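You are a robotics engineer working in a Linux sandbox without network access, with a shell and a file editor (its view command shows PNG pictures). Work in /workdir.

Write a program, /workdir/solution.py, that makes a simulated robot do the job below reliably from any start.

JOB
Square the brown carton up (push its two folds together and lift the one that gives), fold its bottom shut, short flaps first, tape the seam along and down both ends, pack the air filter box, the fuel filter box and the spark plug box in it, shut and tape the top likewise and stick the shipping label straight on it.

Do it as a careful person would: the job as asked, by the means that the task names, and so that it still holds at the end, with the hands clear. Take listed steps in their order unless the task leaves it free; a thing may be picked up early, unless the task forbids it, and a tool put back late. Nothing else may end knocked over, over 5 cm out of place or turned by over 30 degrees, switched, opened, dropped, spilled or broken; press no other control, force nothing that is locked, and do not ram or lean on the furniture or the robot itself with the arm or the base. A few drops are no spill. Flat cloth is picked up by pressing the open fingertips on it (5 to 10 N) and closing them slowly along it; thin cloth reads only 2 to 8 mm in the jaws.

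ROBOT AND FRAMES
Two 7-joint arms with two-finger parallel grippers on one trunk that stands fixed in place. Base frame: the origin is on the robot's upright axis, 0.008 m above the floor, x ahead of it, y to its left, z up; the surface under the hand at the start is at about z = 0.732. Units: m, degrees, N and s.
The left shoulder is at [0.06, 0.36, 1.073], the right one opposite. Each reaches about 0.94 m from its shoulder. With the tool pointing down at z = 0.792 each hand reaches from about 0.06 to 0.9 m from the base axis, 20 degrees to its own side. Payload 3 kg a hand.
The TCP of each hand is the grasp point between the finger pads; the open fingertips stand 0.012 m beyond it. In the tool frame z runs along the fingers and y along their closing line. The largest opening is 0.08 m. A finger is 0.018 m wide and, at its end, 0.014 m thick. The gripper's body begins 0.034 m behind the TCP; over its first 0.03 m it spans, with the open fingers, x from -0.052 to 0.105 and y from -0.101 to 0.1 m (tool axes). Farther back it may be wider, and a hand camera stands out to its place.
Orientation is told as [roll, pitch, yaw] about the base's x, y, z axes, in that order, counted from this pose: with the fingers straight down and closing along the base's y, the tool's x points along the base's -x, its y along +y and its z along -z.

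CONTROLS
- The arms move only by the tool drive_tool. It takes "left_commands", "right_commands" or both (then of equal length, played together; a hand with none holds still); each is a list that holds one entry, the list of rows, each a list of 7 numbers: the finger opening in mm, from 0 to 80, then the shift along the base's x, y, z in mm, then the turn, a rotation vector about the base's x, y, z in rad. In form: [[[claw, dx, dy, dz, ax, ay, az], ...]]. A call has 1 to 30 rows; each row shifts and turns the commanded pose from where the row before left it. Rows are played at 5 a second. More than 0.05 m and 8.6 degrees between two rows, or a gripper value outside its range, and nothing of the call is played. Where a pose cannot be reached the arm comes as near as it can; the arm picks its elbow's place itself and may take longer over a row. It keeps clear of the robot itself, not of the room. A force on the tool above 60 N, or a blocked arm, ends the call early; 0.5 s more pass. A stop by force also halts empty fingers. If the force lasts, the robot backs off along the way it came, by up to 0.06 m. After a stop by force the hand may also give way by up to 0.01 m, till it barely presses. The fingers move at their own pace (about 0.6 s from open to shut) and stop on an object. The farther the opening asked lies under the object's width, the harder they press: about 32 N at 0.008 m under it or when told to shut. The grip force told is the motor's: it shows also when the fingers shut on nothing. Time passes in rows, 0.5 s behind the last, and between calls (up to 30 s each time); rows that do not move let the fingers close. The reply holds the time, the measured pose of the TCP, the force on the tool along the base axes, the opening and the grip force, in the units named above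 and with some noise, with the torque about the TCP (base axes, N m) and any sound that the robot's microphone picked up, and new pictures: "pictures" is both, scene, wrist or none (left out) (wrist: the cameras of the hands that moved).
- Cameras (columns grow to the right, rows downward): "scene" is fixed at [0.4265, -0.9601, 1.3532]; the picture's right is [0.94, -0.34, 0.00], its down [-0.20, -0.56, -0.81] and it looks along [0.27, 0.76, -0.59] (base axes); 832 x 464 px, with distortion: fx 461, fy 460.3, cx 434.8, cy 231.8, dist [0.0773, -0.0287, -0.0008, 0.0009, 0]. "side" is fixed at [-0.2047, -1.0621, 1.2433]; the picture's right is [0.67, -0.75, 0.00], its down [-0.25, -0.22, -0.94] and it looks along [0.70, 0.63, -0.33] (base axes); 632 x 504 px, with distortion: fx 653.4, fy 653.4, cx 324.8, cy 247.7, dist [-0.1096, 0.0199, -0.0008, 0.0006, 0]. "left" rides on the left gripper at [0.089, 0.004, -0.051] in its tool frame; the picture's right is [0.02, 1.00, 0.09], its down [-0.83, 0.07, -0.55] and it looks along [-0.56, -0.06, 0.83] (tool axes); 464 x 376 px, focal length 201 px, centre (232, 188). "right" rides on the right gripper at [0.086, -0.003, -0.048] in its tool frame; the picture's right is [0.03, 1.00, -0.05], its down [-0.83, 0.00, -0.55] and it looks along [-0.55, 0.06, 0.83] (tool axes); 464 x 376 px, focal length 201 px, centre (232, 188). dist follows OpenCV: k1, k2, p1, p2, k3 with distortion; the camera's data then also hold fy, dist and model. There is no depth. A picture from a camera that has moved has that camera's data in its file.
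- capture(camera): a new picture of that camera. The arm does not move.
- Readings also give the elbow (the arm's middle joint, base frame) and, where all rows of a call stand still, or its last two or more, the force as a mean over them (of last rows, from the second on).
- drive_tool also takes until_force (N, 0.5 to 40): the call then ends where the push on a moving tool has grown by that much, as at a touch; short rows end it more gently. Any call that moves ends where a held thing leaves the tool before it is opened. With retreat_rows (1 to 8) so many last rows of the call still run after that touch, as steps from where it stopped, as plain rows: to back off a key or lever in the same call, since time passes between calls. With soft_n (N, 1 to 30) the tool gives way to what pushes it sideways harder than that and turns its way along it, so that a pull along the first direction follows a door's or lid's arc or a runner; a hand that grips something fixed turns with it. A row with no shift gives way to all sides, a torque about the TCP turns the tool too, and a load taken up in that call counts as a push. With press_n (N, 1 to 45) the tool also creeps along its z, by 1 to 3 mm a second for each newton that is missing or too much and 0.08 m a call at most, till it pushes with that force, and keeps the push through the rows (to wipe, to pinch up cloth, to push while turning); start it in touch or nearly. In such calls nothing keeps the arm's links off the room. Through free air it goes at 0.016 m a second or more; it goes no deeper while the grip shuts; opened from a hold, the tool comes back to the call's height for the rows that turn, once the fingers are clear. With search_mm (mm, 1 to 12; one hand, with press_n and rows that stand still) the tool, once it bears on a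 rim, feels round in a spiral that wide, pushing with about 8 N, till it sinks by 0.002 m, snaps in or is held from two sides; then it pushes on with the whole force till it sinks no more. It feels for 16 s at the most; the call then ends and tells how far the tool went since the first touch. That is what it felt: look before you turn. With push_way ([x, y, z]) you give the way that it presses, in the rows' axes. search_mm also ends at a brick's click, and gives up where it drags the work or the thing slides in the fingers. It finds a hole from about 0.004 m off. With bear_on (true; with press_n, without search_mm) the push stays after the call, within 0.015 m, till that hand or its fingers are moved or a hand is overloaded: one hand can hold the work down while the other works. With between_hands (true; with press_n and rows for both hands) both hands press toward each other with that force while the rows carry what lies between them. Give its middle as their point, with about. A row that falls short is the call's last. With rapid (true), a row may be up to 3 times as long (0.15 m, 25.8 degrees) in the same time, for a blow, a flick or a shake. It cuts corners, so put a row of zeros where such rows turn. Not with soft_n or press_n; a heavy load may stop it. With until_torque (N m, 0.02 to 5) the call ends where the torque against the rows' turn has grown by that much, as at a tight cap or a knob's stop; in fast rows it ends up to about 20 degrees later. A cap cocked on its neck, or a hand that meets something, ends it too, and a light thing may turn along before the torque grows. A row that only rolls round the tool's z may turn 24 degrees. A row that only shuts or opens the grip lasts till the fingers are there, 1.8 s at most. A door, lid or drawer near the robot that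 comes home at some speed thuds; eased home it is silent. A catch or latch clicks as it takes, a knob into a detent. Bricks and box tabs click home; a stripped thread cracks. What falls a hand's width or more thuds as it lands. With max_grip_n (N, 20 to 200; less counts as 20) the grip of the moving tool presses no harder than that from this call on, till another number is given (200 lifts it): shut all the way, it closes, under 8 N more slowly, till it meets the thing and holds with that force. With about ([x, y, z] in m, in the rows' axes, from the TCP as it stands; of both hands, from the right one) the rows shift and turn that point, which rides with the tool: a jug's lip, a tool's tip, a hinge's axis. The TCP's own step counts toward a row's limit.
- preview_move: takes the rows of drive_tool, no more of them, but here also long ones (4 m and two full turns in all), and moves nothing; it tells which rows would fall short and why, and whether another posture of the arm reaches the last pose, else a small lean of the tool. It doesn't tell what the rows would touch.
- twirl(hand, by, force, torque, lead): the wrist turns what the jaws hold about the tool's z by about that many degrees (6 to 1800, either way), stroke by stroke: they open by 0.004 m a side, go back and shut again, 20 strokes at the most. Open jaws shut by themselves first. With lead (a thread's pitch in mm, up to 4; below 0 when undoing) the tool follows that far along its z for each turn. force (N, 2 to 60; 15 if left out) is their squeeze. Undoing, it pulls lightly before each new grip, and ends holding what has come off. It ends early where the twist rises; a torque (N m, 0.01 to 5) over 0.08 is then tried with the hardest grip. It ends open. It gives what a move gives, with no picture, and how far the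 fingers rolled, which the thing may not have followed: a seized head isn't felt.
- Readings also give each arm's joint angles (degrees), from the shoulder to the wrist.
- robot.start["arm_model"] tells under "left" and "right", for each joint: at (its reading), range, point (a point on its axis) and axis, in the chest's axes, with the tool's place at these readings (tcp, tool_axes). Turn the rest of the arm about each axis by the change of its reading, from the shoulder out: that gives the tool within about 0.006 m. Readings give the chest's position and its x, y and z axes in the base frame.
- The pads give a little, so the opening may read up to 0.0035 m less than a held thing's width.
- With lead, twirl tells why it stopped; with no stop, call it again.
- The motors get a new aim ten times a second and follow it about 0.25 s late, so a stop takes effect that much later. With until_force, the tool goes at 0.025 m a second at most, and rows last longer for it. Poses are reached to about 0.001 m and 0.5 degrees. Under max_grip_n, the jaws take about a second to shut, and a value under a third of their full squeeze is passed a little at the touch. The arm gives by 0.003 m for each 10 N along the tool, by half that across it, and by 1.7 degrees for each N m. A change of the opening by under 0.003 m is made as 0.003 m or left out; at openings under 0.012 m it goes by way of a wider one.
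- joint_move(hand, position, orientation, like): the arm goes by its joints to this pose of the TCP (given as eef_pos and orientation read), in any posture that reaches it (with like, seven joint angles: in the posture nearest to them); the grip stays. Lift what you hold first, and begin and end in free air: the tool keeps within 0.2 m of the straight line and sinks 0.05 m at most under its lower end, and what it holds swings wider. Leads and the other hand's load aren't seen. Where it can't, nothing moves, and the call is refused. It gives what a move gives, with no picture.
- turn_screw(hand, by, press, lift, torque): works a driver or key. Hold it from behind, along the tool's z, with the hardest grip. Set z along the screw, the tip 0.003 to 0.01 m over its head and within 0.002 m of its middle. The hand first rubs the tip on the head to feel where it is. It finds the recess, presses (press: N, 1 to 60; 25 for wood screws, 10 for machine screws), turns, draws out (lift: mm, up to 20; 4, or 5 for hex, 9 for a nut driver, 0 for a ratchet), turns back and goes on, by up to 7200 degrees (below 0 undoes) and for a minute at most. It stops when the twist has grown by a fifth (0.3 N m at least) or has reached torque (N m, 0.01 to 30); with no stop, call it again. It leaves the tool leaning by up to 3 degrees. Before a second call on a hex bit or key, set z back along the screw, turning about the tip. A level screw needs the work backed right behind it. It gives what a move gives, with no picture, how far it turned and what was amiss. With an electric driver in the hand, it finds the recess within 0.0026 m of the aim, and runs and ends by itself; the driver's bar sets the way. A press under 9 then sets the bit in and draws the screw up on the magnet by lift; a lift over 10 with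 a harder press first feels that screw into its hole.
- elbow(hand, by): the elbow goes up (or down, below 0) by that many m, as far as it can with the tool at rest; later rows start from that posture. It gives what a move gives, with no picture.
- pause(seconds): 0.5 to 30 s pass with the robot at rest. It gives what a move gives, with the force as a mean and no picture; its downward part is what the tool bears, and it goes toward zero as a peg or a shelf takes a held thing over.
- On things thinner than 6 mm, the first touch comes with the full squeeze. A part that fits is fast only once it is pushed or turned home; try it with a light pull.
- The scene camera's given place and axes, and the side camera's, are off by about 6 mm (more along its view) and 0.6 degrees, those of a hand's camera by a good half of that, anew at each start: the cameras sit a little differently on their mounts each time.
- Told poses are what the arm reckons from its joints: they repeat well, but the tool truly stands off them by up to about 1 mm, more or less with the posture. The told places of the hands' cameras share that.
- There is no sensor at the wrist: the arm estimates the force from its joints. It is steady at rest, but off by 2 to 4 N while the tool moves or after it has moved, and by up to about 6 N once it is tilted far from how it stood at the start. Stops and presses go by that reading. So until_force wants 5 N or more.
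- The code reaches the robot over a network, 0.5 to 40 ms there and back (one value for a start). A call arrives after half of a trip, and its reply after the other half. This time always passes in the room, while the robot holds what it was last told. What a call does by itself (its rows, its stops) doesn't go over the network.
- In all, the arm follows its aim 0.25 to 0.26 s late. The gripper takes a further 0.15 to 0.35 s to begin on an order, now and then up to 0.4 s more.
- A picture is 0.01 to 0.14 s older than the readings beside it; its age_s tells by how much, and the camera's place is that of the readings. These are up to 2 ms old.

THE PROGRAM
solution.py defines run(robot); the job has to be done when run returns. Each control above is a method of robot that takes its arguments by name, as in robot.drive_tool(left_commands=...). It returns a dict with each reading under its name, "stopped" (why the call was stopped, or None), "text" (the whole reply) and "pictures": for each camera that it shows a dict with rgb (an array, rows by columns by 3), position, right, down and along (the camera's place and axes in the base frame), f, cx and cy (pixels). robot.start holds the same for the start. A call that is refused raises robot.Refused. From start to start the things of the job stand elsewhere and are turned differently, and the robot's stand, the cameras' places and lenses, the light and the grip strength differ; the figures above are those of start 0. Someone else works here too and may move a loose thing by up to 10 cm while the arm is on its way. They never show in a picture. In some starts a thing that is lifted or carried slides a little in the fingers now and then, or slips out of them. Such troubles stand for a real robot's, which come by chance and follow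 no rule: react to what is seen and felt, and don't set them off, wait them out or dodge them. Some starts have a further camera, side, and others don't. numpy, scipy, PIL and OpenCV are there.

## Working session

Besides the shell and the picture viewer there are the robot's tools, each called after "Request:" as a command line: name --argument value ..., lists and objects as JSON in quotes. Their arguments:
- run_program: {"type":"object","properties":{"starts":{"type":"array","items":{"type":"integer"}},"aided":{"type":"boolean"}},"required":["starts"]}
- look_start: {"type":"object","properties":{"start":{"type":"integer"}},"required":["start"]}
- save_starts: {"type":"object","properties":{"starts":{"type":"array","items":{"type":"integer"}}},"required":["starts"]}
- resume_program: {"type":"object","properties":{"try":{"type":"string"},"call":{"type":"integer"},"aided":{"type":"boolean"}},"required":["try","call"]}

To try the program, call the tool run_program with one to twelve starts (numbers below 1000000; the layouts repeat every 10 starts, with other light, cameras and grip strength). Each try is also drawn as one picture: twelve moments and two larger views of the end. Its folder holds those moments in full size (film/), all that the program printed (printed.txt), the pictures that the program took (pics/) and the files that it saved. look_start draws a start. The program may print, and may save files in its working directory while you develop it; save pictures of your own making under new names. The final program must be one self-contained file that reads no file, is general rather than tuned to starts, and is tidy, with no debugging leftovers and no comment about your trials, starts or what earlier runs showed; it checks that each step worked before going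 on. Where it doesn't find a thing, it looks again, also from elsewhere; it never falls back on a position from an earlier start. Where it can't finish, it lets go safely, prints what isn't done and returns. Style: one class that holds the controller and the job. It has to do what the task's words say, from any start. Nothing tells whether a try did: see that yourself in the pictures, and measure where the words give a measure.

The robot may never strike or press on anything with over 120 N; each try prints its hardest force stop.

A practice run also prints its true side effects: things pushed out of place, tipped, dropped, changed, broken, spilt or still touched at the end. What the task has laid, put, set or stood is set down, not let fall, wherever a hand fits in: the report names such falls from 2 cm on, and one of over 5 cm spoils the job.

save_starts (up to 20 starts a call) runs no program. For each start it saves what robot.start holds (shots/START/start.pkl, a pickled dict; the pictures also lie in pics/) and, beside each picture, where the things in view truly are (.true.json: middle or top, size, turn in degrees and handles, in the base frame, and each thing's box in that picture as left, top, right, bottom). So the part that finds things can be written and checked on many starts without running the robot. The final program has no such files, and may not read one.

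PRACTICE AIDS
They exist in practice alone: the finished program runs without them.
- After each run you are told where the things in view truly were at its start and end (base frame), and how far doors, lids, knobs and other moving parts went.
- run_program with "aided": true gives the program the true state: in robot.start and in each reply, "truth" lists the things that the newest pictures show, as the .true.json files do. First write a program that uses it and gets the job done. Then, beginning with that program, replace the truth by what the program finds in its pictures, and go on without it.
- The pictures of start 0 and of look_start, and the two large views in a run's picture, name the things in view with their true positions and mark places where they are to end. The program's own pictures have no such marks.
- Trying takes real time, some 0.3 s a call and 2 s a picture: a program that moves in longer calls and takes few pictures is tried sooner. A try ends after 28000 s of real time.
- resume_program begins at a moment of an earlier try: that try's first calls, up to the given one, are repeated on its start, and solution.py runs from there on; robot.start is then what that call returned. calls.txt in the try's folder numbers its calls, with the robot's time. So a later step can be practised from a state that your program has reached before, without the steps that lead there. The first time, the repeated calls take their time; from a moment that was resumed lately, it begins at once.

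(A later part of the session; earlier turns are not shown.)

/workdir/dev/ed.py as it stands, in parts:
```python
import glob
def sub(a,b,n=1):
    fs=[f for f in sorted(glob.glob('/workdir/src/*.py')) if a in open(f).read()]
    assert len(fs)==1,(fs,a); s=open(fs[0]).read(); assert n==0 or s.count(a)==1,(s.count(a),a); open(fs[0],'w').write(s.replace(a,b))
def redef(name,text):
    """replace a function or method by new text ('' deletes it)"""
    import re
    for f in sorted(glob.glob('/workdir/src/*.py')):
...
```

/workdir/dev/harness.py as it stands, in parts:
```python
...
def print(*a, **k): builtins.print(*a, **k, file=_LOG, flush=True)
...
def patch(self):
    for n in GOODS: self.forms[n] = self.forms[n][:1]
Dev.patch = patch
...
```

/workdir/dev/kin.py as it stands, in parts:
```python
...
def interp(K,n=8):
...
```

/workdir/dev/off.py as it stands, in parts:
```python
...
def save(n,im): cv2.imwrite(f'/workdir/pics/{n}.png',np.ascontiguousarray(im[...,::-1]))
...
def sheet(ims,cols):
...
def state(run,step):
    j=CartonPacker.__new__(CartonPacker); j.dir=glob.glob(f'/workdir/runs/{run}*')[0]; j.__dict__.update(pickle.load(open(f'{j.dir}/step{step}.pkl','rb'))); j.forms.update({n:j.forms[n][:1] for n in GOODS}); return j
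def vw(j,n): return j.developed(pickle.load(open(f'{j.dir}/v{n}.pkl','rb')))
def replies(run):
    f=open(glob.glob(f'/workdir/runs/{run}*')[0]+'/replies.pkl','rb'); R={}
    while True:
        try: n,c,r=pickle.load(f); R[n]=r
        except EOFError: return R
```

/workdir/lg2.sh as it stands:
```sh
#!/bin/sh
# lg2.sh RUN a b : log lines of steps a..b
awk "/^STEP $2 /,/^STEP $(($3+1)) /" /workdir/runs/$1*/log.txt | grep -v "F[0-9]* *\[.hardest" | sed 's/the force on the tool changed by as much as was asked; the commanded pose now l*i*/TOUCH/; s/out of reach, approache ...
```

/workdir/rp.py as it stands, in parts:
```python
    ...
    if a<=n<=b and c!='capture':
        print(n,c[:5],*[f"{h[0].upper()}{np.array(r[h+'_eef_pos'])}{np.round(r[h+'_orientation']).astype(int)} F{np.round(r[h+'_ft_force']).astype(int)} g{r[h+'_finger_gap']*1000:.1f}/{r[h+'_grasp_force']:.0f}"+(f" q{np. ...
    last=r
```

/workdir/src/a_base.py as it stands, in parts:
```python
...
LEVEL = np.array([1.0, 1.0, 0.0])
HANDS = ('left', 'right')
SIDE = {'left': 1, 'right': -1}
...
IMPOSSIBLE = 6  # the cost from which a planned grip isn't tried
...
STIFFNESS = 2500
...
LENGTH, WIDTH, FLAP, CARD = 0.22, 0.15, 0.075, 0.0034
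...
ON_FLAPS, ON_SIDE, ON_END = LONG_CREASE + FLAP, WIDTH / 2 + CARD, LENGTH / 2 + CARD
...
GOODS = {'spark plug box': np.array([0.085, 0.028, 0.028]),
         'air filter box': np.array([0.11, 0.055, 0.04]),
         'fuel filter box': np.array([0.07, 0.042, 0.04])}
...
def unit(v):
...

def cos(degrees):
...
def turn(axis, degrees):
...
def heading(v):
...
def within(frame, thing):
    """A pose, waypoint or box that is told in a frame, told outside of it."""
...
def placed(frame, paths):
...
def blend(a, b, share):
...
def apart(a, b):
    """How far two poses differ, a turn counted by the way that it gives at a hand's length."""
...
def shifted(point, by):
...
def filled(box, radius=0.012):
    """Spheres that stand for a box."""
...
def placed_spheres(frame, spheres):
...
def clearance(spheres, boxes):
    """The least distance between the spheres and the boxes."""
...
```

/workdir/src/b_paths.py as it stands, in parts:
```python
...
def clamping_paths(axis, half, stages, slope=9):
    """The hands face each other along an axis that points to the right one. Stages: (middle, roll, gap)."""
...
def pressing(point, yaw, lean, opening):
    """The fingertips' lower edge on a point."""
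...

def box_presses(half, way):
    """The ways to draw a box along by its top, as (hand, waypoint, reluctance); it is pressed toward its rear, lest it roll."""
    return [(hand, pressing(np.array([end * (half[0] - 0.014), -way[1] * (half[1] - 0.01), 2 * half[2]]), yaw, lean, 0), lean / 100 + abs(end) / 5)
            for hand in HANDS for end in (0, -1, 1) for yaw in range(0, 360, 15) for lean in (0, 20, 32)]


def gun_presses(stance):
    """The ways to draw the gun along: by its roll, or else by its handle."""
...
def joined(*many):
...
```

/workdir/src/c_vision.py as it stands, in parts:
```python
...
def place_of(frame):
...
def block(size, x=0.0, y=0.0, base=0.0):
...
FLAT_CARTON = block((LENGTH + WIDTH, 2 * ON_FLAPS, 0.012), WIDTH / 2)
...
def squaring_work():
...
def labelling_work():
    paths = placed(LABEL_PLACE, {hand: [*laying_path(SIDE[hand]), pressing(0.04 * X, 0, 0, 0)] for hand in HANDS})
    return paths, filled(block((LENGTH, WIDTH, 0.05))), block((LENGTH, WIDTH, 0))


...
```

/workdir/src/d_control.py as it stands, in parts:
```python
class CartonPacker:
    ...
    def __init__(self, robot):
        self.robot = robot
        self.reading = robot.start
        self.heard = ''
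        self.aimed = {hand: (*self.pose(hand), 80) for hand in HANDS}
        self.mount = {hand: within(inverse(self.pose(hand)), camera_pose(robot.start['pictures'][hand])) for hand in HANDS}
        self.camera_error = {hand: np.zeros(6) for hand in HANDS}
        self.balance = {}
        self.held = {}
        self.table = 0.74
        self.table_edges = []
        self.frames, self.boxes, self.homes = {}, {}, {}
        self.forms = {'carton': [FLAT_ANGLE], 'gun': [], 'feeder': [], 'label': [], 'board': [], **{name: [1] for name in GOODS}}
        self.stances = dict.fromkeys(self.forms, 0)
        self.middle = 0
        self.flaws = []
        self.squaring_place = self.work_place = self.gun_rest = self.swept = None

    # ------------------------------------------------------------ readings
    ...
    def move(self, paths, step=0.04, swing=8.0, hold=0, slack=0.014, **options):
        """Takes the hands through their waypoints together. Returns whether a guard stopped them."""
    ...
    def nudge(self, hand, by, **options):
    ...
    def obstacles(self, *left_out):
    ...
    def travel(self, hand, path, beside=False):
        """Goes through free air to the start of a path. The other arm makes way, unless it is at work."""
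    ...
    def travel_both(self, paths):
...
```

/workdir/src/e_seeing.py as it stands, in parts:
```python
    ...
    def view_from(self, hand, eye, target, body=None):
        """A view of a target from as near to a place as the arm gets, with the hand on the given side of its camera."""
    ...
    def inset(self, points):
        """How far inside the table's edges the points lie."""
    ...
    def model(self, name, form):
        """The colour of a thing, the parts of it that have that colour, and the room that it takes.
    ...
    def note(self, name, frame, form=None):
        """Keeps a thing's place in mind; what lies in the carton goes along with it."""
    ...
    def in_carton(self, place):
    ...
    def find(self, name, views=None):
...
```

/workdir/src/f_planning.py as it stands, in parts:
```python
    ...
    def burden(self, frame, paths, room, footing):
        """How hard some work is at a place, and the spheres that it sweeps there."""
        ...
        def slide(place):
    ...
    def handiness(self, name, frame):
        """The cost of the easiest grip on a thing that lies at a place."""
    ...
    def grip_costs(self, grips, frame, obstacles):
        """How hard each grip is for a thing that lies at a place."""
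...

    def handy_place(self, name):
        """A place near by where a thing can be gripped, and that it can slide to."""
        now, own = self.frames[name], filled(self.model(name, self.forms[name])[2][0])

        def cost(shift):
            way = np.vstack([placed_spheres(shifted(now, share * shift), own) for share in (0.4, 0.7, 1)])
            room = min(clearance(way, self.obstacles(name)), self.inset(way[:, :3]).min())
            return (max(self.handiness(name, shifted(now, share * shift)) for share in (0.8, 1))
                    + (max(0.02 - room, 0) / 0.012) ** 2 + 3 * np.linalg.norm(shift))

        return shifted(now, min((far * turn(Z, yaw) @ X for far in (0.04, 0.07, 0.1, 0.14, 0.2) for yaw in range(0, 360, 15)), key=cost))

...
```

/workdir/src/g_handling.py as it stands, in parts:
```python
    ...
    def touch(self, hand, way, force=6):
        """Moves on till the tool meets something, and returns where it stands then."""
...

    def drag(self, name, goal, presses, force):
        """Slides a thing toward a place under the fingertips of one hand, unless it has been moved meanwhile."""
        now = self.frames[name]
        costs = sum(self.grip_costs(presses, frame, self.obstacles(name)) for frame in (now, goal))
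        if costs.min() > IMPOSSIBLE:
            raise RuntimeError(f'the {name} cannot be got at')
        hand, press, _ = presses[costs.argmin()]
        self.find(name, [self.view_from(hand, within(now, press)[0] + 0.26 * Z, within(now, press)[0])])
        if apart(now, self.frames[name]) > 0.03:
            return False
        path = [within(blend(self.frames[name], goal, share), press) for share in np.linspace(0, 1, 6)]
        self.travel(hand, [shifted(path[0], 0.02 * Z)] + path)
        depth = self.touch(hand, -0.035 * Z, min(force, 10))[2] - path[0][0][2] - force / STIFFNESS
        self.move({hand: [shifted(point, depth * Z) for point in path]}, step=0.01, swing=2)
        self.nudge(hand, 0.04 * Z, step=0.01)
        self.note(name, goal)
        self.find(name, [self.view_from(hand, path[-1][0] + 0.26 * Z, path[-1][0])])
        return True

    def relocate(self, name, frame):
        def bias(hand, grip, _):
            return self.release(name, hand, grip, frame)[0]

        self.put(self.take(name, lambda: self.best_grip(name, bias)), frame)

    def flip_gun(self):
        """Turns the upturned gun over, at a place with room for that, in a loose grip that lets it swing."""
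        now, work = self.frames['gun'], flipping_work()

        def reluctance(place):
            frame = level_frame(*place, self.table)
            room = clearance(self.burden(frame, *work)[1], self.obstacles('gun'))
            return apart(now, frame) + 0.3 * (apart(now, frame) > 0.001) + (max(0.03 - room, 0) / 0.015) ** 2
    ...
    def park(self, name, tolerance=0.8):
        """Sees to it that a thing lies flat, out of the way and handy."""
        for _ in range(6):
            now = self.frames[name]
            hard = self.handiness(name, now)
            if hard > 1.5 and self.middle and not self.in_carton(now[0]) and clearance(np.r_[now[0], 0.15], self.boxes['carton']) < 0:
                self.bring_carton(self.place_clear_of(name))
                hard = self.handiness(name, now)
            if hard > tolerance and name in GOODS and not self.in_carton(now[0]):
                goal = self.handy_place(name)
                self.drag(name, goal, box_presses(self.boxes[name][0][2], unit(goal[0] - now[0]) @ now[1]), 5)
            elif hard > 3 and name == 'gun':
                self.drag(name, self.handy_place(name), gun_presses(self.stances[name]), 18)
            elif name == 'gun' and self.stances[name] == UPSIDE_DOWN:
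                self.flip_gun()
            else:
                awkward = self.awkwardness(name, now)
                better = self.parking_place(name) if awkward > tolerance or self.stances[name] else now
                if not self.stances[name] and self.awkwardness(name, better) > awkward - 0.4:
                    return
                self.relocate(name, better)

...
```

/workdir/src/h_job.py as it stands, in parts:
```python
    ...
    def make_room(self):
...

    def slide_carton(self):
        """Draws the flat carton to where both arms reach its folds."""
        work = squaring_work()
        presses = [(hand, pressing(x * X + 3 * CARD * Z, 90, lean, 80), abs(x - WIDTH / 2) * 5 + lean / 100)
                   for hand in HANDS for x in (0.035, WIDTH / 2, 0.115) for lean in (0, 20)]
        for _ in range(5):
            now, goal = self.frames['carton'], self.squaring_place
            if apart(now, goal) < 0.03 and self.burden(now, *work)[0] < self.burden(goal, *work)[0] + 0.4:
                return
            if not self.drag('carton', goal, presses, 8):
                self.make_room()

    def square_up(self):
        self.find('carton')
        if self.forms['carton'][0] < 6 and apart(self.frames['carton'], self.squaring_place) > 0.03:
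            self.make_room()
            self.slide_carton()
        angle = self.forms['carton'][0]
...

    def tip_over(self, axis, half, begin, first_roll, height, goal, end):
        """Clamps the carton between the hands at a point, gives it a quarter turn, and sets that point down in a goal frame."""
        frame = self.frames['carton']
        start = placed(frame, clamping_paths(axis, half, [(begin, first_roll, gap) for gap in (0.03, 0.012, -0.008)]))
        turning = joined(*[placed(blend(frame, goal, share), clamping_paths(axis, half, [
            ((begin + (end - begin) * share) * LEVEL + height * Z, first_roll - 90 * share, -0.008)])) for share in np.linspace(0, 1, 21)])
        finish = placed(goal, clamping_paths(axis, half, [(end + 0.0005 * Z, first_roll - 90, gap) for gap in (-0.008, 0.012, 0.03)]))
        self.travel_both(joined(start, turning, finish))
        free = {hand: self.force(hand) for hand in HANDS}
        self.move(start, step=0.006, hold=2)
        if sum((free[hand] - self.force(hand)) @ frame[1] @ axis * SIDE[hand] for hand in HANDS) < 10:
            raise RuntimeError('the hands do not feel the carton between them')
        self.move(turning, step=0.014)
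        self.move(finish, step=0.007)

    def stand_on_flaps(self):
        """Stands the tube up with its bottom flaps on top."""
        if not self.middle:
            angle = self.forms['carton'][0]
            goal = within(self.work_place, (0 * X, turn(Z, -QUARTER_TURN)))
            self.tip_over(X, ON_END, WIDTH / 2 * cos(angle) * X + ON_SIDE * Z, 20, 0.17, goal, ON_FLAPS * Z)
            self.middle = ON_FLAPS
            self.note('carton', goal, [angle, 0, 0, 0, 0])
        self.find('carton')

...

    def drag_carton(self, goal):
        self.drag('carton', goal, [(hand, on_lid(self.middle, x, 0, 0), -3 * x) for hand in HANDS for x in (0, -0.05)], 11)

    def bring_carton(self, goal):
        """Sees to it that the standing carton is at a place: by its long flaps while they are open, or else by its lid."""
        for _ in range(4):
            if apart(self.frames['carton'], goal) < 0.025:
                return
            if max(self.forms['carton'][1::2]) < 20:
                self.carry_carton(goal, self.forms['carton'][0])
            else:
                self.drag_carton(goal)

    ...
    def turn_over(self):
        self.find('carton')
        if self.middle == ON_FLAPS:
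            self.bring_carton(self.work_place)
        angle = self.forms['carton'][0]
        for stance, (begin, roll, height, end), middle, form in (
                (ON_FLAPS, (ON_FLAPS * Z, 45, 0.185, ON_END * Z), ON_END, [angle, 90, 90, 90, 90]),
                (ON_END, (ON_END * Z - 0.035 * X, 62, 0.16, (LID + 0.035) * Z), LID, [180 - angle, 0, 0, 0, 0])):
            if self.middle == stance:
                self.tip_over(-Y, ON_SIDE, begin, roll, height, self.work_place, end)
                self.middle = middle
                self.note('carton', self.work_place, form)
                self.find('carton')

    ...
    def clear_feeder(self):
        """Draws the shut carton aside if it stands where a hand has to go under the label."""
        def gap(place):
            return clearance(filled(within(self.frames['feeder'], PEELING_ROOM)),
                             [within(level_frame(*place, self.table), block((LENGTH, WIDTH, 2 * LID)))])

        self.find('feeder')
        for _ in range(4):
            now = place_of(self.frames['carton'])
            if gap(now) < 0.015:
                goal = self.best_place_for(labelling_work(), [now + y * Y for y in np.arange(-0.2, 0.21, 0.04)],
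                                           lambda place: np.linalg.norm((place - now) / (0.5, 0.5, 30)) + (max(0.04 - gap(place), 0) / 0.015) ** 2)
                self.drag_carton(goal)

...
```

Request:
resume_program --try "109_start107" --call 177

```text
start 107: the program ran to its end; ended at 377 s after 69 calls; force stops 0; side effects: none; picture: runs/110_start107/film.png
truly, at the start (base frame, m): brown carton middle [0.726, -0.034, 0.739], turned -82.0 degrees; air filter box middle [0.591, 0.195, 0.759], turned 64.0 degrees; brown carton inside top [0.682, -0.04, 0.816], turned -82.0 degrees; fuel filter box middle [0.64, 0.332, 0.759], turned 108.0 degrees; spark plug box middle [0.894, 0.14, 0.752], turned 132.0 degrees; shipping label middle [0.85, 0.282, 0.812], turned -80.0 degrees; brown carton back bottom flap middle [0.659, -0.195, 0.748], turned to 0.0 degrees (shut 90.0, open 0.0); brown carton front bottom flap middle [0.638, -0.047, 0.739], turned to 0.0 degrees (shut 90.0, open 0.0); brown carton right bottom flap middle [0.668, -0.229, 0.742], turned to -0.0 degrees (shut 90.0, open 0.0); brown carton back wall middle [0.747, -0.182, 0.748], turned to 178.0 degrees (shut 90.0, open 0.0); brown carton left bottom flap middle [0.637, -0.011, 0.746], turned to 0.0 degrees (shut 90.0, open 0.0); brown carton right wall middle [0.752, -0.217, 0.742], turned to 2.0 degrees (shut 90.0, open 0.0); brown carton left wall middle [0.721, 0.001, 0.746], turned to 2.0 degrees (shut 90.0, open 0.0); brown carton back top flap middle [0.835, -0.17, 0.748], turned to 0.0 degrees (shut 90.0, open 0.0); brown carton right top flap middle [0.836, -0.205, 0.742], turned to -0.0 degrees (shut 90.0, open 0.0); brown carton front top flap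 middle [0.814, -0.021, 0.739], turned to 0.0 degrees (shut 90.0, open 0.0)
truly, at the end (base frame, m): brown carton middle [0.726, -0.034, 0.739], turned -82.0 degrees; air filter box middle [0.564, 0.337, 0.759], turned 64.0 degrees; brown carton inside top [0.682, -0.04, 0.816], turned -82.0 degrees; fuel filter box middle [0.708, 0.36, 0.759], turned 108.0 degrees; spark plug box middle [0.895, 0.135, 0.752], turned 133.0 degrees; shipping label middle [0.85, 0.282, 0.812], turned -80.0 degrees; label feeder middle [0.875, 0.287, 0.775], turned -80.0 degrees; brown carton left top flap middle [0.805, 0.013, 0.746], turned to 0.0 degrees (shut 90.0, open 0.0); brown carton front top flap middle [0.814, -0.021, 0.739], turned to 0.0 degrees (shut 90.0, open 0.0); brown carton left wall middle [0.721, 0.001, 0.746], turned to 2.0 degrees (shut 90.0, open 0.0); brown carton back top flap middle [0.835, -0.17, 0.748], turned to 0.0 degrees (shut 90.0, open 0.0); brown carton left bottom flap middle [0.637, -0.011, 0.746], turned to 0.0 degrees (shut 90.0, open 0.0); brown carton back wall middle [0.747, -0.182, 0.748], turned to 178.0 degrees (shut 90.0, open 0.0); brown carton front bottom flap middle [0.638, -0.047, 0.739], turned to 0.0 degrees (shut 90.0, open 0.0); brown carton right top flap middle [0.836, -0.205, 0.742], turned to -0.0 degrees (shut 90.0, open 0.0); leaflet middle [1.121, -0.036, 0.87], turned -80.0 degrees
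truly, parts that move: brown carton back bottom flap turns from 90 (shut) to 0 (open) degrees: 0 at the start, 0 to 0 on the way, 0 at the end; brown carton front bottom flap turns from 90 (shut) to 0 (open) degrees: 0 at the start, 0 to 0 on the way, 0 at the end; brown carton right bottom flap turns from 90 (shut) to 0 (open) degrees: -0 at the start, -0 to -0 on the way, -0 at the end; brown carton back wall turns from 90 (shut) to 0 (open) degrees: 178 at the start, 178 to 178 on the way, 178 at the end; brown carton left bottom flap turns from 90 (shut) to 0 (open) degrees: 0 at the start, 0 to 0 on the way, 0 at the end; brown carton right wall turns from 90 (shut) to 0 (open) degrees: 2 at the start, 2 to 2 on the way, 2 at the end; brown carton left wall turns from 90 (shut) to 0 (open) degrees: 2 at the start, 2 to 2 on the way, 2 at the end; brown carton back top flap turns from 90 (shut) to 0 (open) degrees: 0 at the start, 0 to 0 on the way, 0 at the end
```

```bash
cd /workdir && ./lg2.sh 110 2 2
```

```text
STEP 2 p (call 177, t 282, cpu 0)
 [179] spark v[179] [1.0] [ 0.895 0.137 -47.236] [1.08] 
=== lean 32 5 0 0.23 85
[0.8801 0.1604 0.7823] [-0.6 0.4 3.6]
[0.8797 0.1583 0.7825] [0.1 1.3 4.1]
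[0.8789 0.1557 0.7823] [-0.4 2.3 4.7]
[0.8784 0.1525 0.7822] [0. 2.2 4.3]
[0.877 0.1493 0.7824] [0.5 1.6 4.8]
 [192] spark v[192] [1.0] [ 0.895 0.136 -47.21 ] [1.08] 
=== lean 32 14 0 0.23 85
[0.8806 0.1595 0.7821] [-6.1 1.9 12.1]
[0.8807 0.1595 0.7821] [-8.4 7.5 13.8]
[0.8807 0.1593 0.7821] [-4.8 11.3 13.7]
[0.8803 0.1557 0.782 ] [ 0.2 8.5 12.8]
[0.8802 0.1534 0.7822] [ 0.2 8.8 12.8]
 [205] spark v[205] [1.0] [ 0.895 0.136 -47.168] [1.08] 
=== lean 27 5 0 0.8 85
[0.8813 0.1601 0.7822] [-2.6 1.4 4.6]
[0.8812 0.1579 0.7823] [-2.3 1.5 5.5]
[0.8804 0.1556 0.7823] [-0.6 3.6 5.4]
[0.8795 0.153 0.7821] [-0.2 2.2 3.5]
[0.8786 0.1498 0.7822] [-3.7 5.7 10.3]
 [218] spark v[218] [1.0] [ 0.895 0.136 -47.11 ] [1.08] 
=== lean 27 12 0 0.8 85
[0.8814 0.1602 0.7818] [-4.9 1.1 9. ]
[0.8815 0.1583 0.7822] [0.8 2.5 7.8]
[0.8815 0.1582 0.7822] [-2.8 7.4 9.9]
[0.8807 0.1549 0.7822] [1.1 6. 8.5]
[0.8794 0.1514 0.7821] [0.1 4.9 7.4]
 [231] spark v[231] [1.0] [ 0.896 0.136 -47.185] [1.08] 
=== lean 32 6 12 0.23 85
[0.881 0.1595 0.7824] [-0.4 -1.6 1.9]
[0.8805 0.1576 0.7825] [0.1 1. 3.8]
[0.8798 0.1559 0.7825] [0.9 1.7 3.5]
[0.8791 0.1528 0.7823] [0.8 2.1 3.5]
[0.8782 0.1495 0.7824] [-0.5 3.7 4.9]
 [246] spark v[244, 246] [0.88] [ 0.895 0.135 -47.725] [1.06] 
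END (call 246, t 377, cpu 1)
```

```bash
cd /workdir && for s in 0 1 3 4 6 7 8 9; do echo -n "10$s: "; ./lg2.sh 109_start10$s 2 2 | grep -c "drag car"; done | xargs; ./lg2.sh 109_start107 2 2 | cut -c1-90; ./lg2.sh 109_start101 18 18 | cut -c1-110 | head -8; ./rp.py 109_start101 556 561 q | cut -c1-130; python3 -c "
exec(open('/workdir/dev/off.py').read())
print(replies('109_start101')[560]['text'][-500:])"
```

```text
100: 2 101: 2 103: 1 104: 1 106: 1 107: 1 108: 2 109: 2
STEP 2 drawing the carton near (call 177, t 282, cpu 29)
 [177] drag car to [ 0.687 -0.037 -83.5 ]
 [179] carton v[179] [0.86] [ 0.725 -0.034 -81.842] [3.2] 
 [187] carton v[187] [0.85] [ 0.686 -0.037 -83.072] [3.] 
STEP 3 checking the cameras (call 187, t 298, cpu 29)
STEP 18 making way to the label (call 548, t 1182, cpu 34)
 [553] feeder v[551, 553] [1.0] [ 0.917 -0.122 -7.643] [] 
 [553] drag car to [ 0.675 0.063 -8.612]
 [555] carton v[555] [0.85] [ 0.651 -0.125 -8.285] [89.8 89.2 90. 82.7 90. ] 
 [558] drive_tool F2 stopped in row 10 (left hand): TOUCH ['hardest press of base, trunk or arm so far: 49 N']
 [560] drive_tool F3 stopped in row 21 (left hand): the force on the tool passed its limit at 84 N (the readin
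clear_feeder: stopped in row 21 (left hand): the force on the tool passed its limit at 84 N
 [566] feeder v[564, 566] [1.0] [ 0.918 -0.122 -7.563] [] 
556 joint L[ 0.651 -0.125  0.904][ 0  0 -8] F[-1  1 -1] g79.6/0 q[41 50 -2 67  2 63 30] R[ 0.862 -0.259  1.045][  1 -25  56] F[0 3
557 drive L[ 0.651 -0.125  0.881][ 0  0 -8] F[-1  0 -1] g79.6/0 q[40 52 -2 67  2 61 30] 
558 drive L[ 0.65  -0.125  0.861][ 0  0 -8] F[-2  0  1] g79.6/0 q[40 54 -2 67  2 59 30] stopped in row 10 (left hand): the force o
559 drive 
560 drive L[0.674 0.056 0.86 ][-4  0 -9] F[0 0 1] g79.6/0 q[26 38 -1 96  6 46 13] stopped in row 21 (left hand): the force on the 
561 drive L[0.676 0.059 0.922][-3  0 -9] F[ 0  2 -2] g79.6/0 q[27 32 -1 95  4 52 14] 
4.2, 0.2, 61.6, 23.4, 61.3, -62.1]
right_elbow: [0.3389, -0.344, 1.2421]
left joints allow a turn about the tool's z of: [250.0, -130.0]
chest position: [0.0, -0.0005, 1.0729]
chest axes: [[1.0, -0.0001, 0.0], [0.0001, 1.0, 0.0004], [0.0, -0.0004, 1.0]]
hardest press of base, trunk or arm so far: 49 N
stops so far: 1, the hardest at 84 N
stopped in row 21 (left hand): the force on the tool passed its limit at 84 N (the readings are from after the stop); the commanded pose is now the measured one
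```

```bash
cd /workdir && ./lg2.sh 109_start101 18 18 | grep "carton v\|drag" | cut -c1-110; ./rp.py 109_start101 571 602 | grep -v joint | grep -B1 -A0 "row 2[0-9]" | cut -c1-100;  ./rp.py 109_start101 598 601 | cut -c1-130; cat > /tmp/a.py <<'E'
exec(open('/workdir/dev/off.py').read())
j=state('109_start101',18)
save('o',sheet([vw(j,n)['rgb'] for n in (555,564,590)],3))
for run in ('109_start108','100_start38','100_start31','109_start100'):
    a,b=state(run,18).n,state(run,19).n; R=replies(run)
    for n in range(a+1,b):
        if R[n]['stopped']: print(run,[(np.round(R[k][h+'_ft_force']).tolist()) for k in (n+1,n+2) for h in HANDS if h in R[n]['stopped']])
E
python3 /tmp/a.py
```

```text
 [553] drag car to [ 0.675 0.063 -8.612]
 [555] carton v[555] [0.85] [ 0.651 -0.125 -8.285] [89.8 89.2 90. 82.7 90. ] 
 [566] drag car to [ 0.673 0.063 -8.285]
 [568] carton v[568] [0.86] [ 0.651 -0.122 -8.083] [89.7 89.2 90. 83. 90. ] 
 [579] drag car to [ 0.673 0.066 -8.083]
 [581] carton v[581] [0.94] [ 0.654 -0.121 -7.836] [91.4 83.1 90. 82.5 90. ] 
 [592] drag car to [ 0.676 0.067 -7.836]
 [594] carton v[594] [0.94] [ 0.65 -0.124 -10.236] [91.4 83.7 90. 83. 90. ] 
 [603] carton v[603] [0.96] [ 0.676 0.058 -8.216] [91.4 83.7 90. 83.4 90. ] 
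572 drive 
573 drive L[0.674 0.046 0.872][-4 -1 -9] F[ 0 -1  1] g79.6/0 R[ 0.864 -0.26   1.044][  1 -25  56] F[
--
585 drive 
586 drive L[0.674 0.049 0.871][-4 -1 -9] F[-1  0  0] g79.6/0 stopped in row 21 (left hand): the forc
598 drive L[0.45 0.42 1.04][0 0 0] F[1 1 1] g79.6/0 R[ 0.65  -0.124  0.86 ][  0   0 -10] F[0 1 2] g80.0/0 stopped in row 10 (right
599 drive 
600 drive R[0.677 0.064 0.861][ 0  0 -8] F[-1 -9 11] g80.0/0 
601 drive R[0.676 0.067 0.895][ 0  0 -8] F[-1  1  0] g80.0/0 
109_start108 [[-0.0, -1.0, 3.0], [-1.0, -8.0, 8.0]]
100_start38 [[2.0, 0.0, 2.0], [1.0, -0.0, 5.0]]
100_start31 [[1.0, -0.0, 3.0], [-0.0, -2.0, 5.0]]
```

View /workdir/pics/o.png

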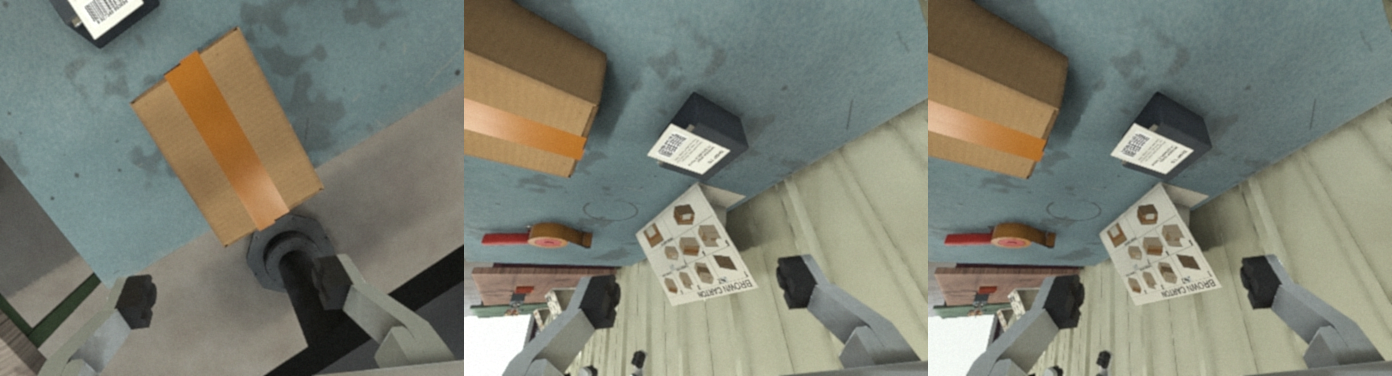

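```bash
cd /workdir && cat > /tmp/a.py <<'E'
exec(open('/workdir/dev/off.py').read())
import re
num=lambda s: np.array([float(x) for x in s.split()])
for d in sorted(glob.glob('/workdir/runs/0[6-9]*/replies.pkl')+glob.glob('/workdir/runs/10*/replies.pkl')):
    run=d.split('/')[3]; L=open(d.replace('replies.pkl','log.txt')).read().split('\n'); R=None; out=[]
    for i,l in enumerate(L):
        m=re.match(r' +\[(\d+)\] drag (...) to \[(.*)\]',l)
        if not m: continue
        F=[re.match(r' +\[(\d+)\] .*?v\[.*?\] \[.*?\] \[(.*?)\]',x) for x in L[i+1:i+6]]; F=[f for f in F if f]
        if len(F)<2: continue
        R=R or replies(run); g,a,b=num(m[3]),num(F[0][2]),num(F[1][2])
        for n in range(int(F[0][1]),int(F[1][1])):
            if n+2 in R and not isinstance(R[n],str) and R[n]['stopped']:
                h='left' if 'left' in R[n]['stopped'][:35] else 'right'; f=np.array(R[n+2][h+'_ft_force'])-R[n-1][h+'_ft_force']
                w=(g-a)[:2]; out.append(f"{m[2]} {np.linalg.norm(w)*100:.0f}cm@{heading(w):.0f} {(b-a)[:2]@w/(w@w):.2f} F{np.hypot(*f[:2]):.0f}/{f[2]:.0f}"); break
    if out: print(run[:3],run[9:],'; '.join(out[:3]+out[3:][-2:]))
E
python3 /tmp/a.py
```

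```text
083 20 fue 4cm@-166 0.92 F4/3
083 27 spa 14cm@180 0.99 F3/5; car 4cm@-176 0.95 F2/3
083 28 fue 7cm@180 0.97 F2/4; car 16cm@98 0.90 F2/5; car 2cm@84 0.83 F2/4; car 19cm@83 1.00 F5/4
083 29 fue 14cm@179 0.99 F2/4; car 8cm@161 0.42 F4/3; car 5cm@158 0.91 F5/2
084 24 car 6cm@118 0.45 F5/4; car 3cm@120 0.38 F4/6; car 2cm@124 0.41 F6/5
084 27 spa 4cm@-152 0.71 F1/4; car 4cm@-177 0.97 F2/5
084 31 car 18cm@104 0.96 F1/3; car 11cm@81 1.01 F3/3
084 32 car 9cm@102 0.49 F6/7; car 6cm@138 0.18 F3/7; car 4cm@141 0.13 F4/0; car 4cm@145 0.08 F2/4; car 4cm@145 0.12 F2/6
097 20 fue 4cm@-164 0.63 F5/3; spa 10cm@-150 0.75 F6/3; car 11cm@113 0.94 F3/4; car 1cm@140 0.82 F2/3
097 32 car 6cm@122 0.42 F4/5; car 3cm@128 0.53 F4/3; car 2cm@135 0.29 F4/4; car 1cm@135 0.28 F4/4; car 1cm@144 0.03 F4/4
097 33 fue 7cm@164 0.94 F3/3; car 5cm@167 0.88 F3/6
097 36 fue 7cm@180 0.82 F5/6; car 4cm@122 0.91 F2/4
098 33 fue 14cm@90 0.06 F2/-55
100 31 car 18cm@103 0.95 F3/6; car 19cm@83 0.99 F2/4
100 34 car 6cm@119 0.92 F4/5
100 35 car 10cm@101 0.91 F2/6
100 37 spa 4cm@-105 1.00 F1/3; car 4cm@-176 1.00 F1/5
100 38 fue 7cm@180 0.99 F3/3; car 16cm@86 0.98 F2/4; car 21cm@92 1.00 F2/6
100 39 fue 7cm@-120 1.01 F3/5; car 8cm@160 1.00 F3/4
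102 35 gun 14cm@-165 0.49 F0/4; gun 7cm@-134 -0.15 F3/-0; gun 4cm@-150 0.31 F2/1; gun 4cm@-164 -0.08 F3/-0; gun 4cm@-161 0.14 F1/4
104 35 gun 20cm@180 0.97 F6/12
105 35 gun 21cm@-150 0.83 F3/12
109 100 spa 10cm@-150 0.99 F2/4; car 11cm@113 0.91 F4/4; car 1cm@146 0.54 F2/4
109 101 car 19cm@123 0.76 F4/5; car 5cm@146 0.59 F6/3
109 103 fue 7cm@163 0.99 F3/3; car 5cm@167 0.90 F4/4
109 104 car 6cm@118 0.86 F2/6
109 106 fue 7cm@-150 0.98 F1/2; car 4cm@121 0.53 F3/6
109 107 spa 4cm@-105 0.02 F1/-0; spa 4cm@-106 0.05 F1/-2; spa 4cm@-104 0.05 F1/-0; spa 20cm@165 -0.01 F2/0; spa 20cm@165 -0.01 F1/-0
109 108 fue 7cm@-179 1.00 F2/0; car 16cm@95 0.89 F5/5; car 2cm@81 0.79 F4/4; car 21cm@92 0.99 F8/7
109 109 fue 7cm@-121 0.10 F7/-17; fue 20cm@180 0.01 F10/-18; fue 14cm@-180 0.00 F12/-18; fue 20cm@165 0.01 F1/-1; fue 20cm@165 -0.00 F1/-1
```

```bash
cd /workdir && cat > /tmp/e.py <<'E'
exec(open('/workdir/dev/ed.py').read())
redef('box_presses','''
def box_presses(box, way):
    """The ways to draw a box along by its top, as (hand, waypoint, reluctance); it is pressed toward its rear, lest it roll."""
    x, y, z = box[2]
    return [(hand, pressing(np.array([end * (x - 0.014), -way[1] * (y - 0.01), 2 * z]), yaw, lean, 0), lean / 100 + abs(end) / 5)
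            for hand in HANDS for end in (0, -1, 1) for yaw in range(0, 360, 15) for lean in (0, 20, 32)]


def box_pushes(box, way, opening=0):
    """The ways to push a box from behind, which goes only square to one of its sides."""
    behind = (box[0] - way * (box[2] + 0.021)) * LEVEL + (box[2][2] - 0.003) * Z
    return [(hand, pressing(behind, heading(way) + yaw, lean, opening), lean / 100) for hand in HANDS if np.abs(way).max() > 0.99
            for yaw in range(0, 360, 180 if opening else 15) for lean in (0, 20, 32, 42)]
''')
redef('handy_place','''
    def handy_place(self, name, presses):
        """A place near by where a thing can be gripped, and the ways of presses(way) to slide it there."""
        now, own, others = self.frames[name], filled(self.model(name, self.forms[name])[2][0]), self.obstacles(name)

        def unhandiness(shift):
            way = np.vstack([placed_spheres(shifted(now, share * shift), own) for share in (0.4, 0.7, 1)])
            room = min(clearance(way, others), self.inset(way[:, :3]).min())
            return (max(self.handiness(name, shifted(now, share * shift)) for share in (0.8, 1))
                    + (max(0.02 - room, 0) / 0.012) ** 2 + 3 * np.linalg.norm(shift))

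        ways = [way for yaw in range(0, 360, 15) for way in [turn(Z, yaw) @ X] if presses(way)]
        slides = [(unhandiness(far * now[1] @ way), far, way) for far in (0.04, 0.07, 0.1, 0.14, 0.2) for way in ways]
        best = np.inf, now, []
        for cost, far, way in sorted(slides, key=lambda slide: slide[0])[:10]:
            goal = within(now, (far * way, np.eye(3)))
            cost += sum(self.grip_costs(presses(way), frame, others) for frame in (now, goal)).min()
            best = min(best, (cost, goal, presses(way)), key=lambda choice: choice[0])
        return best[1:]
''')
redef('drag','''
    def drag(self, name, goal, presses, force):
        """Slides a thing toward a place, unless it has been moved meanwhile: under the fingertips, or with no force before them."""
        now = self.frames[name]
        costs = sum(self.grip_costs(presses, frame, self.obstacles(name)) for frame in (now, goal))
        if min(costs, default=np.inf) > IMPOSSIBLE:
            raise RuntimeError(f'the {name} cannot be got at')
        hand, press, _ = presses[costs.argmin()]
        self.find(name, [self.view_from(hand, within(now, press)[0] + 0.26 * Z, within(now, press)[0])])
        if apart(now, self.frames[name]) > 0.03:
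            return False
        path = [within(blend(self.frames[name], goal, share), press) for share in np.linspace(0, 1 if force else 1 + 0.01 / apart(now, goal), 6)]
        self.travel(hand, [shifted(path[0], 0.025 * Z)] + path)
        depth = self.touch(hand, -0.04 * Z, min(force, 10))[2] - path[0][0][2] - force / STIFFNESS if force else 0
        self.move({hand: [shifted(point, depth * Z) for point in path]}, step=0.005, swing=2, until_force=force + 20)
        self.nudge(hand, 0.04 * Z, step=0.01)
        self.note(name, goal)
        self.find(name, [self.view_from(hand, path[-1][0] + 0.26 * Z, path[-1][0])])
        if apart(self.frames[name], goal) > 0.5 * apart(now, goal):
            self.clinging.add(name)
        return True

    def draw_near(self, name):
        """Slides a thing to where it can be gripped. A box that clings more to the table than to the fingers is pushed."""
        box = self.model(name, self.forms[name])[2][0]
        if name == 'gun':
            self.drag(name, *self.handy_place(name, lambda way: gun_presses(self.stances[name])), 18)
        elif name in self.clinging:
            self.drag(name, *self.handy_place(name, lambda way: box_pushes(box, way)), 0)
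        else:
            self.drag(name, *self.handy_place(name, lambda way: box_presses(box, way)), 5)
''')
sub("""            if hard > tolerance and name in GOODS and not self.in_carton(now[0]):
                goal = self.handy_place(name)
                self.drag(name, goal, box_presses(self.boxes[name][0][2], unit(goal[0] - now[0]) @ now[1]), 5)
            elif hard > 3 and name == 'gun':
                self.drag(name, self.handy_place(name), gun_presses(self.stances[name]), 18)
""","""            if hard > 3 if name == 'gun' else hard > tolerance and not self.in_carton(now[0]):
                self.draw_near(name)
""")
sub("        self.flaws = []\n","        self.flaws = []\n        self.clinging = set()\n")
redef('slide_carton','''
    def slide_carton(self):
        """Draws or pushes the flat carton to where both arms reach its folds."""
        work = squaring_work()
        presses = [(hand, pressing(x * X + 3 * CARD * Z, 90, lean, 80), abs(x - WIDTH / 2) * 5 + lean / 100)
                   for hand in HANDS for x in (0.035, WIDTH / 2, 0.115) for lean in (0, 20)]
        for _ in range(7):
            now, goal, force = self.frames['carton'], self.squaring_place, 8
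            if apart(now, goal) < 0.03 and self.burden(now, *work)[0] < self.burden(goal, *work)[0] + 0.4:
                return
            if 'carton' in self.clinging:
                shift = (within(goal, FLAT_CARTON)[0] - within(now, FLAT_CARTON)[0]) @ now[1]
                most = shift * np.eye(3)[np.abs(shift).argmax()]
                goal, presses, force = shifted(goal, now[1] @ (most - shift)), box_pushes(FLAT_CARTON, unit(most), 80), 0
            if not self.drag('carton', goal, presses, force):
                self.make_room()
''')
redef('tip_over','''
    def clamp_carton(self, axis, half, begin, rolls, height, goal, end):
        """Clamps the carton between the hands at a point, rolls them from one angle to another, and sets that point down in a goal frame."""
        frame = self.frames['carton']
        start = placed(frame, clamping_paths(axis, half, [(begin, rolls[0], gap) for gap in (0.03, 0.012, -0.008)]))
        turning = joined(*[placed(blend(frame, goal, share), clamping_paths(axis, half, [
            ((begin + (end - begin) * share) * LEVEL + height * Z, np.interp(share, (0, 1), rolls), -0.008)])) for share in np.linspace(0, 1, 21)])
        finish = placed(goal, clamping_paths(axis, half, [(end + 0.0005 * Z, rolls[1], gap) for gap in (-0.008, 0.012, 0.03)]))
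        self.travel_both(joined(start, turning, finish))
        free = {hand: self.force(hand) for hand in HANDS}
        self.move(start, step=0.006, hold=2)
        if sum((free[hand] - self.force(hand)) @ frame[1] @ axis * SIDE[hand] for hand in HANDS) < 10:
            raise RuntimeError('the hands do not feel the carton between them')
        self.move(turning, step=0.014)
        self.move(finish, step=0.007)
''')
sub("self.tip_over(X, ON_END, WIDTH / 2 * cos(angle) * X + ON_SIDE * Z, 20, 0.17,","self.clamp_carton(X, ON_END, WIDTH / 2 * cos(angle) * X + ON_SIDE * Z, (20, -70), 0.17,")
sub("self.tip_over(-Y, ON_SIDE, begin, roll, height,","self.clamp_carton(-Y, ON_SIDE, begin, (roll, roll - 90), height,")
redef('drag_carton','''
    def shift_carton(self, goal):
        point = max(self.middle, 0.08) * Z
        self.clamp_carton(-Y, ON_SIDE, point, (0, 0), point[2] + 0.008, goal, point)
        self.note('carton', goal)
        self.find('carton')
''')
sub("self.drag_carton(goal)","self.shift_carton(goal)",0)
sub("while they are open, or else by its lid.","while they are open, or else by its walls.")
sub("""pressing(0.04 * X, 0, 0, 0)] for hand in HANDS})
    return paths, filled(block((LENGTH, WIDTH, 0.05))), block((LENGTH, WIDTH, 0))""","""pressing(0.04 * X, 0, 0, 0)] for hand in HANDS})
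    clamp = clamping_paths(-Y, ON_SIDE, [(0.08 * Z, 0, gap) for gap in (0.03, -0.008)])
    return joined(paths, clamp), filled(block((LENGTH, WIDTH, 0.05))), block((LENGTH, WIDTH, 0))""")
sub("Draws the shut carton aside if","Sets the shut carton aside if")
E
python3 /tmp/e.py; sed -i "s/^    for n in GOODS: self.forms\[n\] = self.forms\[n\]\[:1\]/    self.__dict__.setdefault('clinging', set())/" dev/harness.py; sed -i "s/j.forms.update({n:j.forms\[n\]\[:1\] for n in GOODS}); return j/j.forms.update({n:j.forms[n][:1] for n in GOODS}); j.__dict__.setdefault('clinging',set()); return j/" dev/off.py
cat > /tmp/a.py <<'E'
exec(open('/workdir/dev/off.py').read())
from multiprocessing import Pool
def f(s):
    out=[]; j=state(f'109_start10{s}',1)
    for n in ('gun',*GOODS):
        h=j.handiness(n,j.frames[n])
        if h>0.8:
            box=j.model(n,j.forms[n])[2][0]; now=j.frames[n]; o=f'{s} {n[:3]} {h:.1f}'
            for fn in (box_presses,box_pushes) if n!='gun' else ():
                t=time.process_time(); goal,P=j.handy_place(n,lambda w:fn(box,w))
                c=sum(j.grip_costs(P,F,j.obstacles(n)) for F in (now,goal))
                o+=f' | {(goal[0]-now[0])[:2]} h{j.handiness(n,goal):.1f} c{min(c,default=99):.1f} lean {P[c.argmin()][2] if P else 0:.2f} {time.process_time()-t:.0f}s'
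            out.append(o)
    if s not in (2,5):
        j=state(f'109_start10{s}',2); now,goal=j.frames['carton'],j.squaring_place
        shift=(within(goal,FLAT_CARTON)[0]-within(now,FLAT_CARTON)[0])@now[1]
        out.append(f'{s} carton {shift[:2]} {place_of(goal)[2]-place_of(now)[2]:.0f} '+str([round(min(j.grip_costs(box_pushes(FLAT_CARTON,unit(shift*e),80),F,j.obstacles('carton'))).item(),1) for e in (X,Y) for F in (now,goal)]))
    return '\n'.join(out)
print(*Pool(5).map(f,range(10)),sep='\n')
E
python3 /tmp/a.py; nproc
```

```text
0 spa 12.9 | [-0.098  0.022] h0.0 c0.0 lean 0.00 9s | [0.044 0.195] h0.0 c0.3 lean 0.00 3s
0 carton [-0.097 -0.029] 19 [0.0, 0.0, 0.0, 0.0]
1 carton [-0.122 -0.133] 12 [12.3, 0.0, 0.2, 0.0]

3 fue 3.5 | [-0.039  0.008] h0.1 c0.0 lean 0.00 6s | [-0.038 -0.013] h0.1 c0.5 lean 0.20 2s
3 carton [ 0.002 -0.046] 6 [0.0, 0.0, 0.3, 0.2]
4 carton [-0.05  -0.024] 5 [0.0, 0.0, 0.2, 0.2]

6 fue 11.4 | [-0.041 -0.057] h0.0 c0.0 lean 0.00 6s | [-0.025 -0.066] h0.0 c0.4 lean 0.20 2s
6 carton [-0.04  -0.017] 2 [0.0, 0.0, 0.2, 0.2]
7 spa 13.5 | [-0.2    0.009] h0.0 c1.1 lean 0.52 5s | [-0.052 -0.047] h0.2 c22.2 lean 0.42 2s
7 carton [-0.    -0.039] -2 [0.0, 0.0, 0.4, 0.2]
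8 fue inf | [-0.07  -0.002] h0.0 c0.4 lean 0.20 5s | [-0.067 -0.02 ] h0.0 c1.7 lean 0.42 2s
8 carton [-0.153  0.04 ] -5 [0.7, 0.0, 0.9, 0.0]
9 fue 18.3 | [-0.009 -0.039] h3.9 c1.1 lean 0.52 4s | [0. 0.] h18.3 c99.0 lean 0.00 1s
9 carton [-0.033 -0.076] -4 [0.0, 0.0, 0.3, 0.0]
2
```

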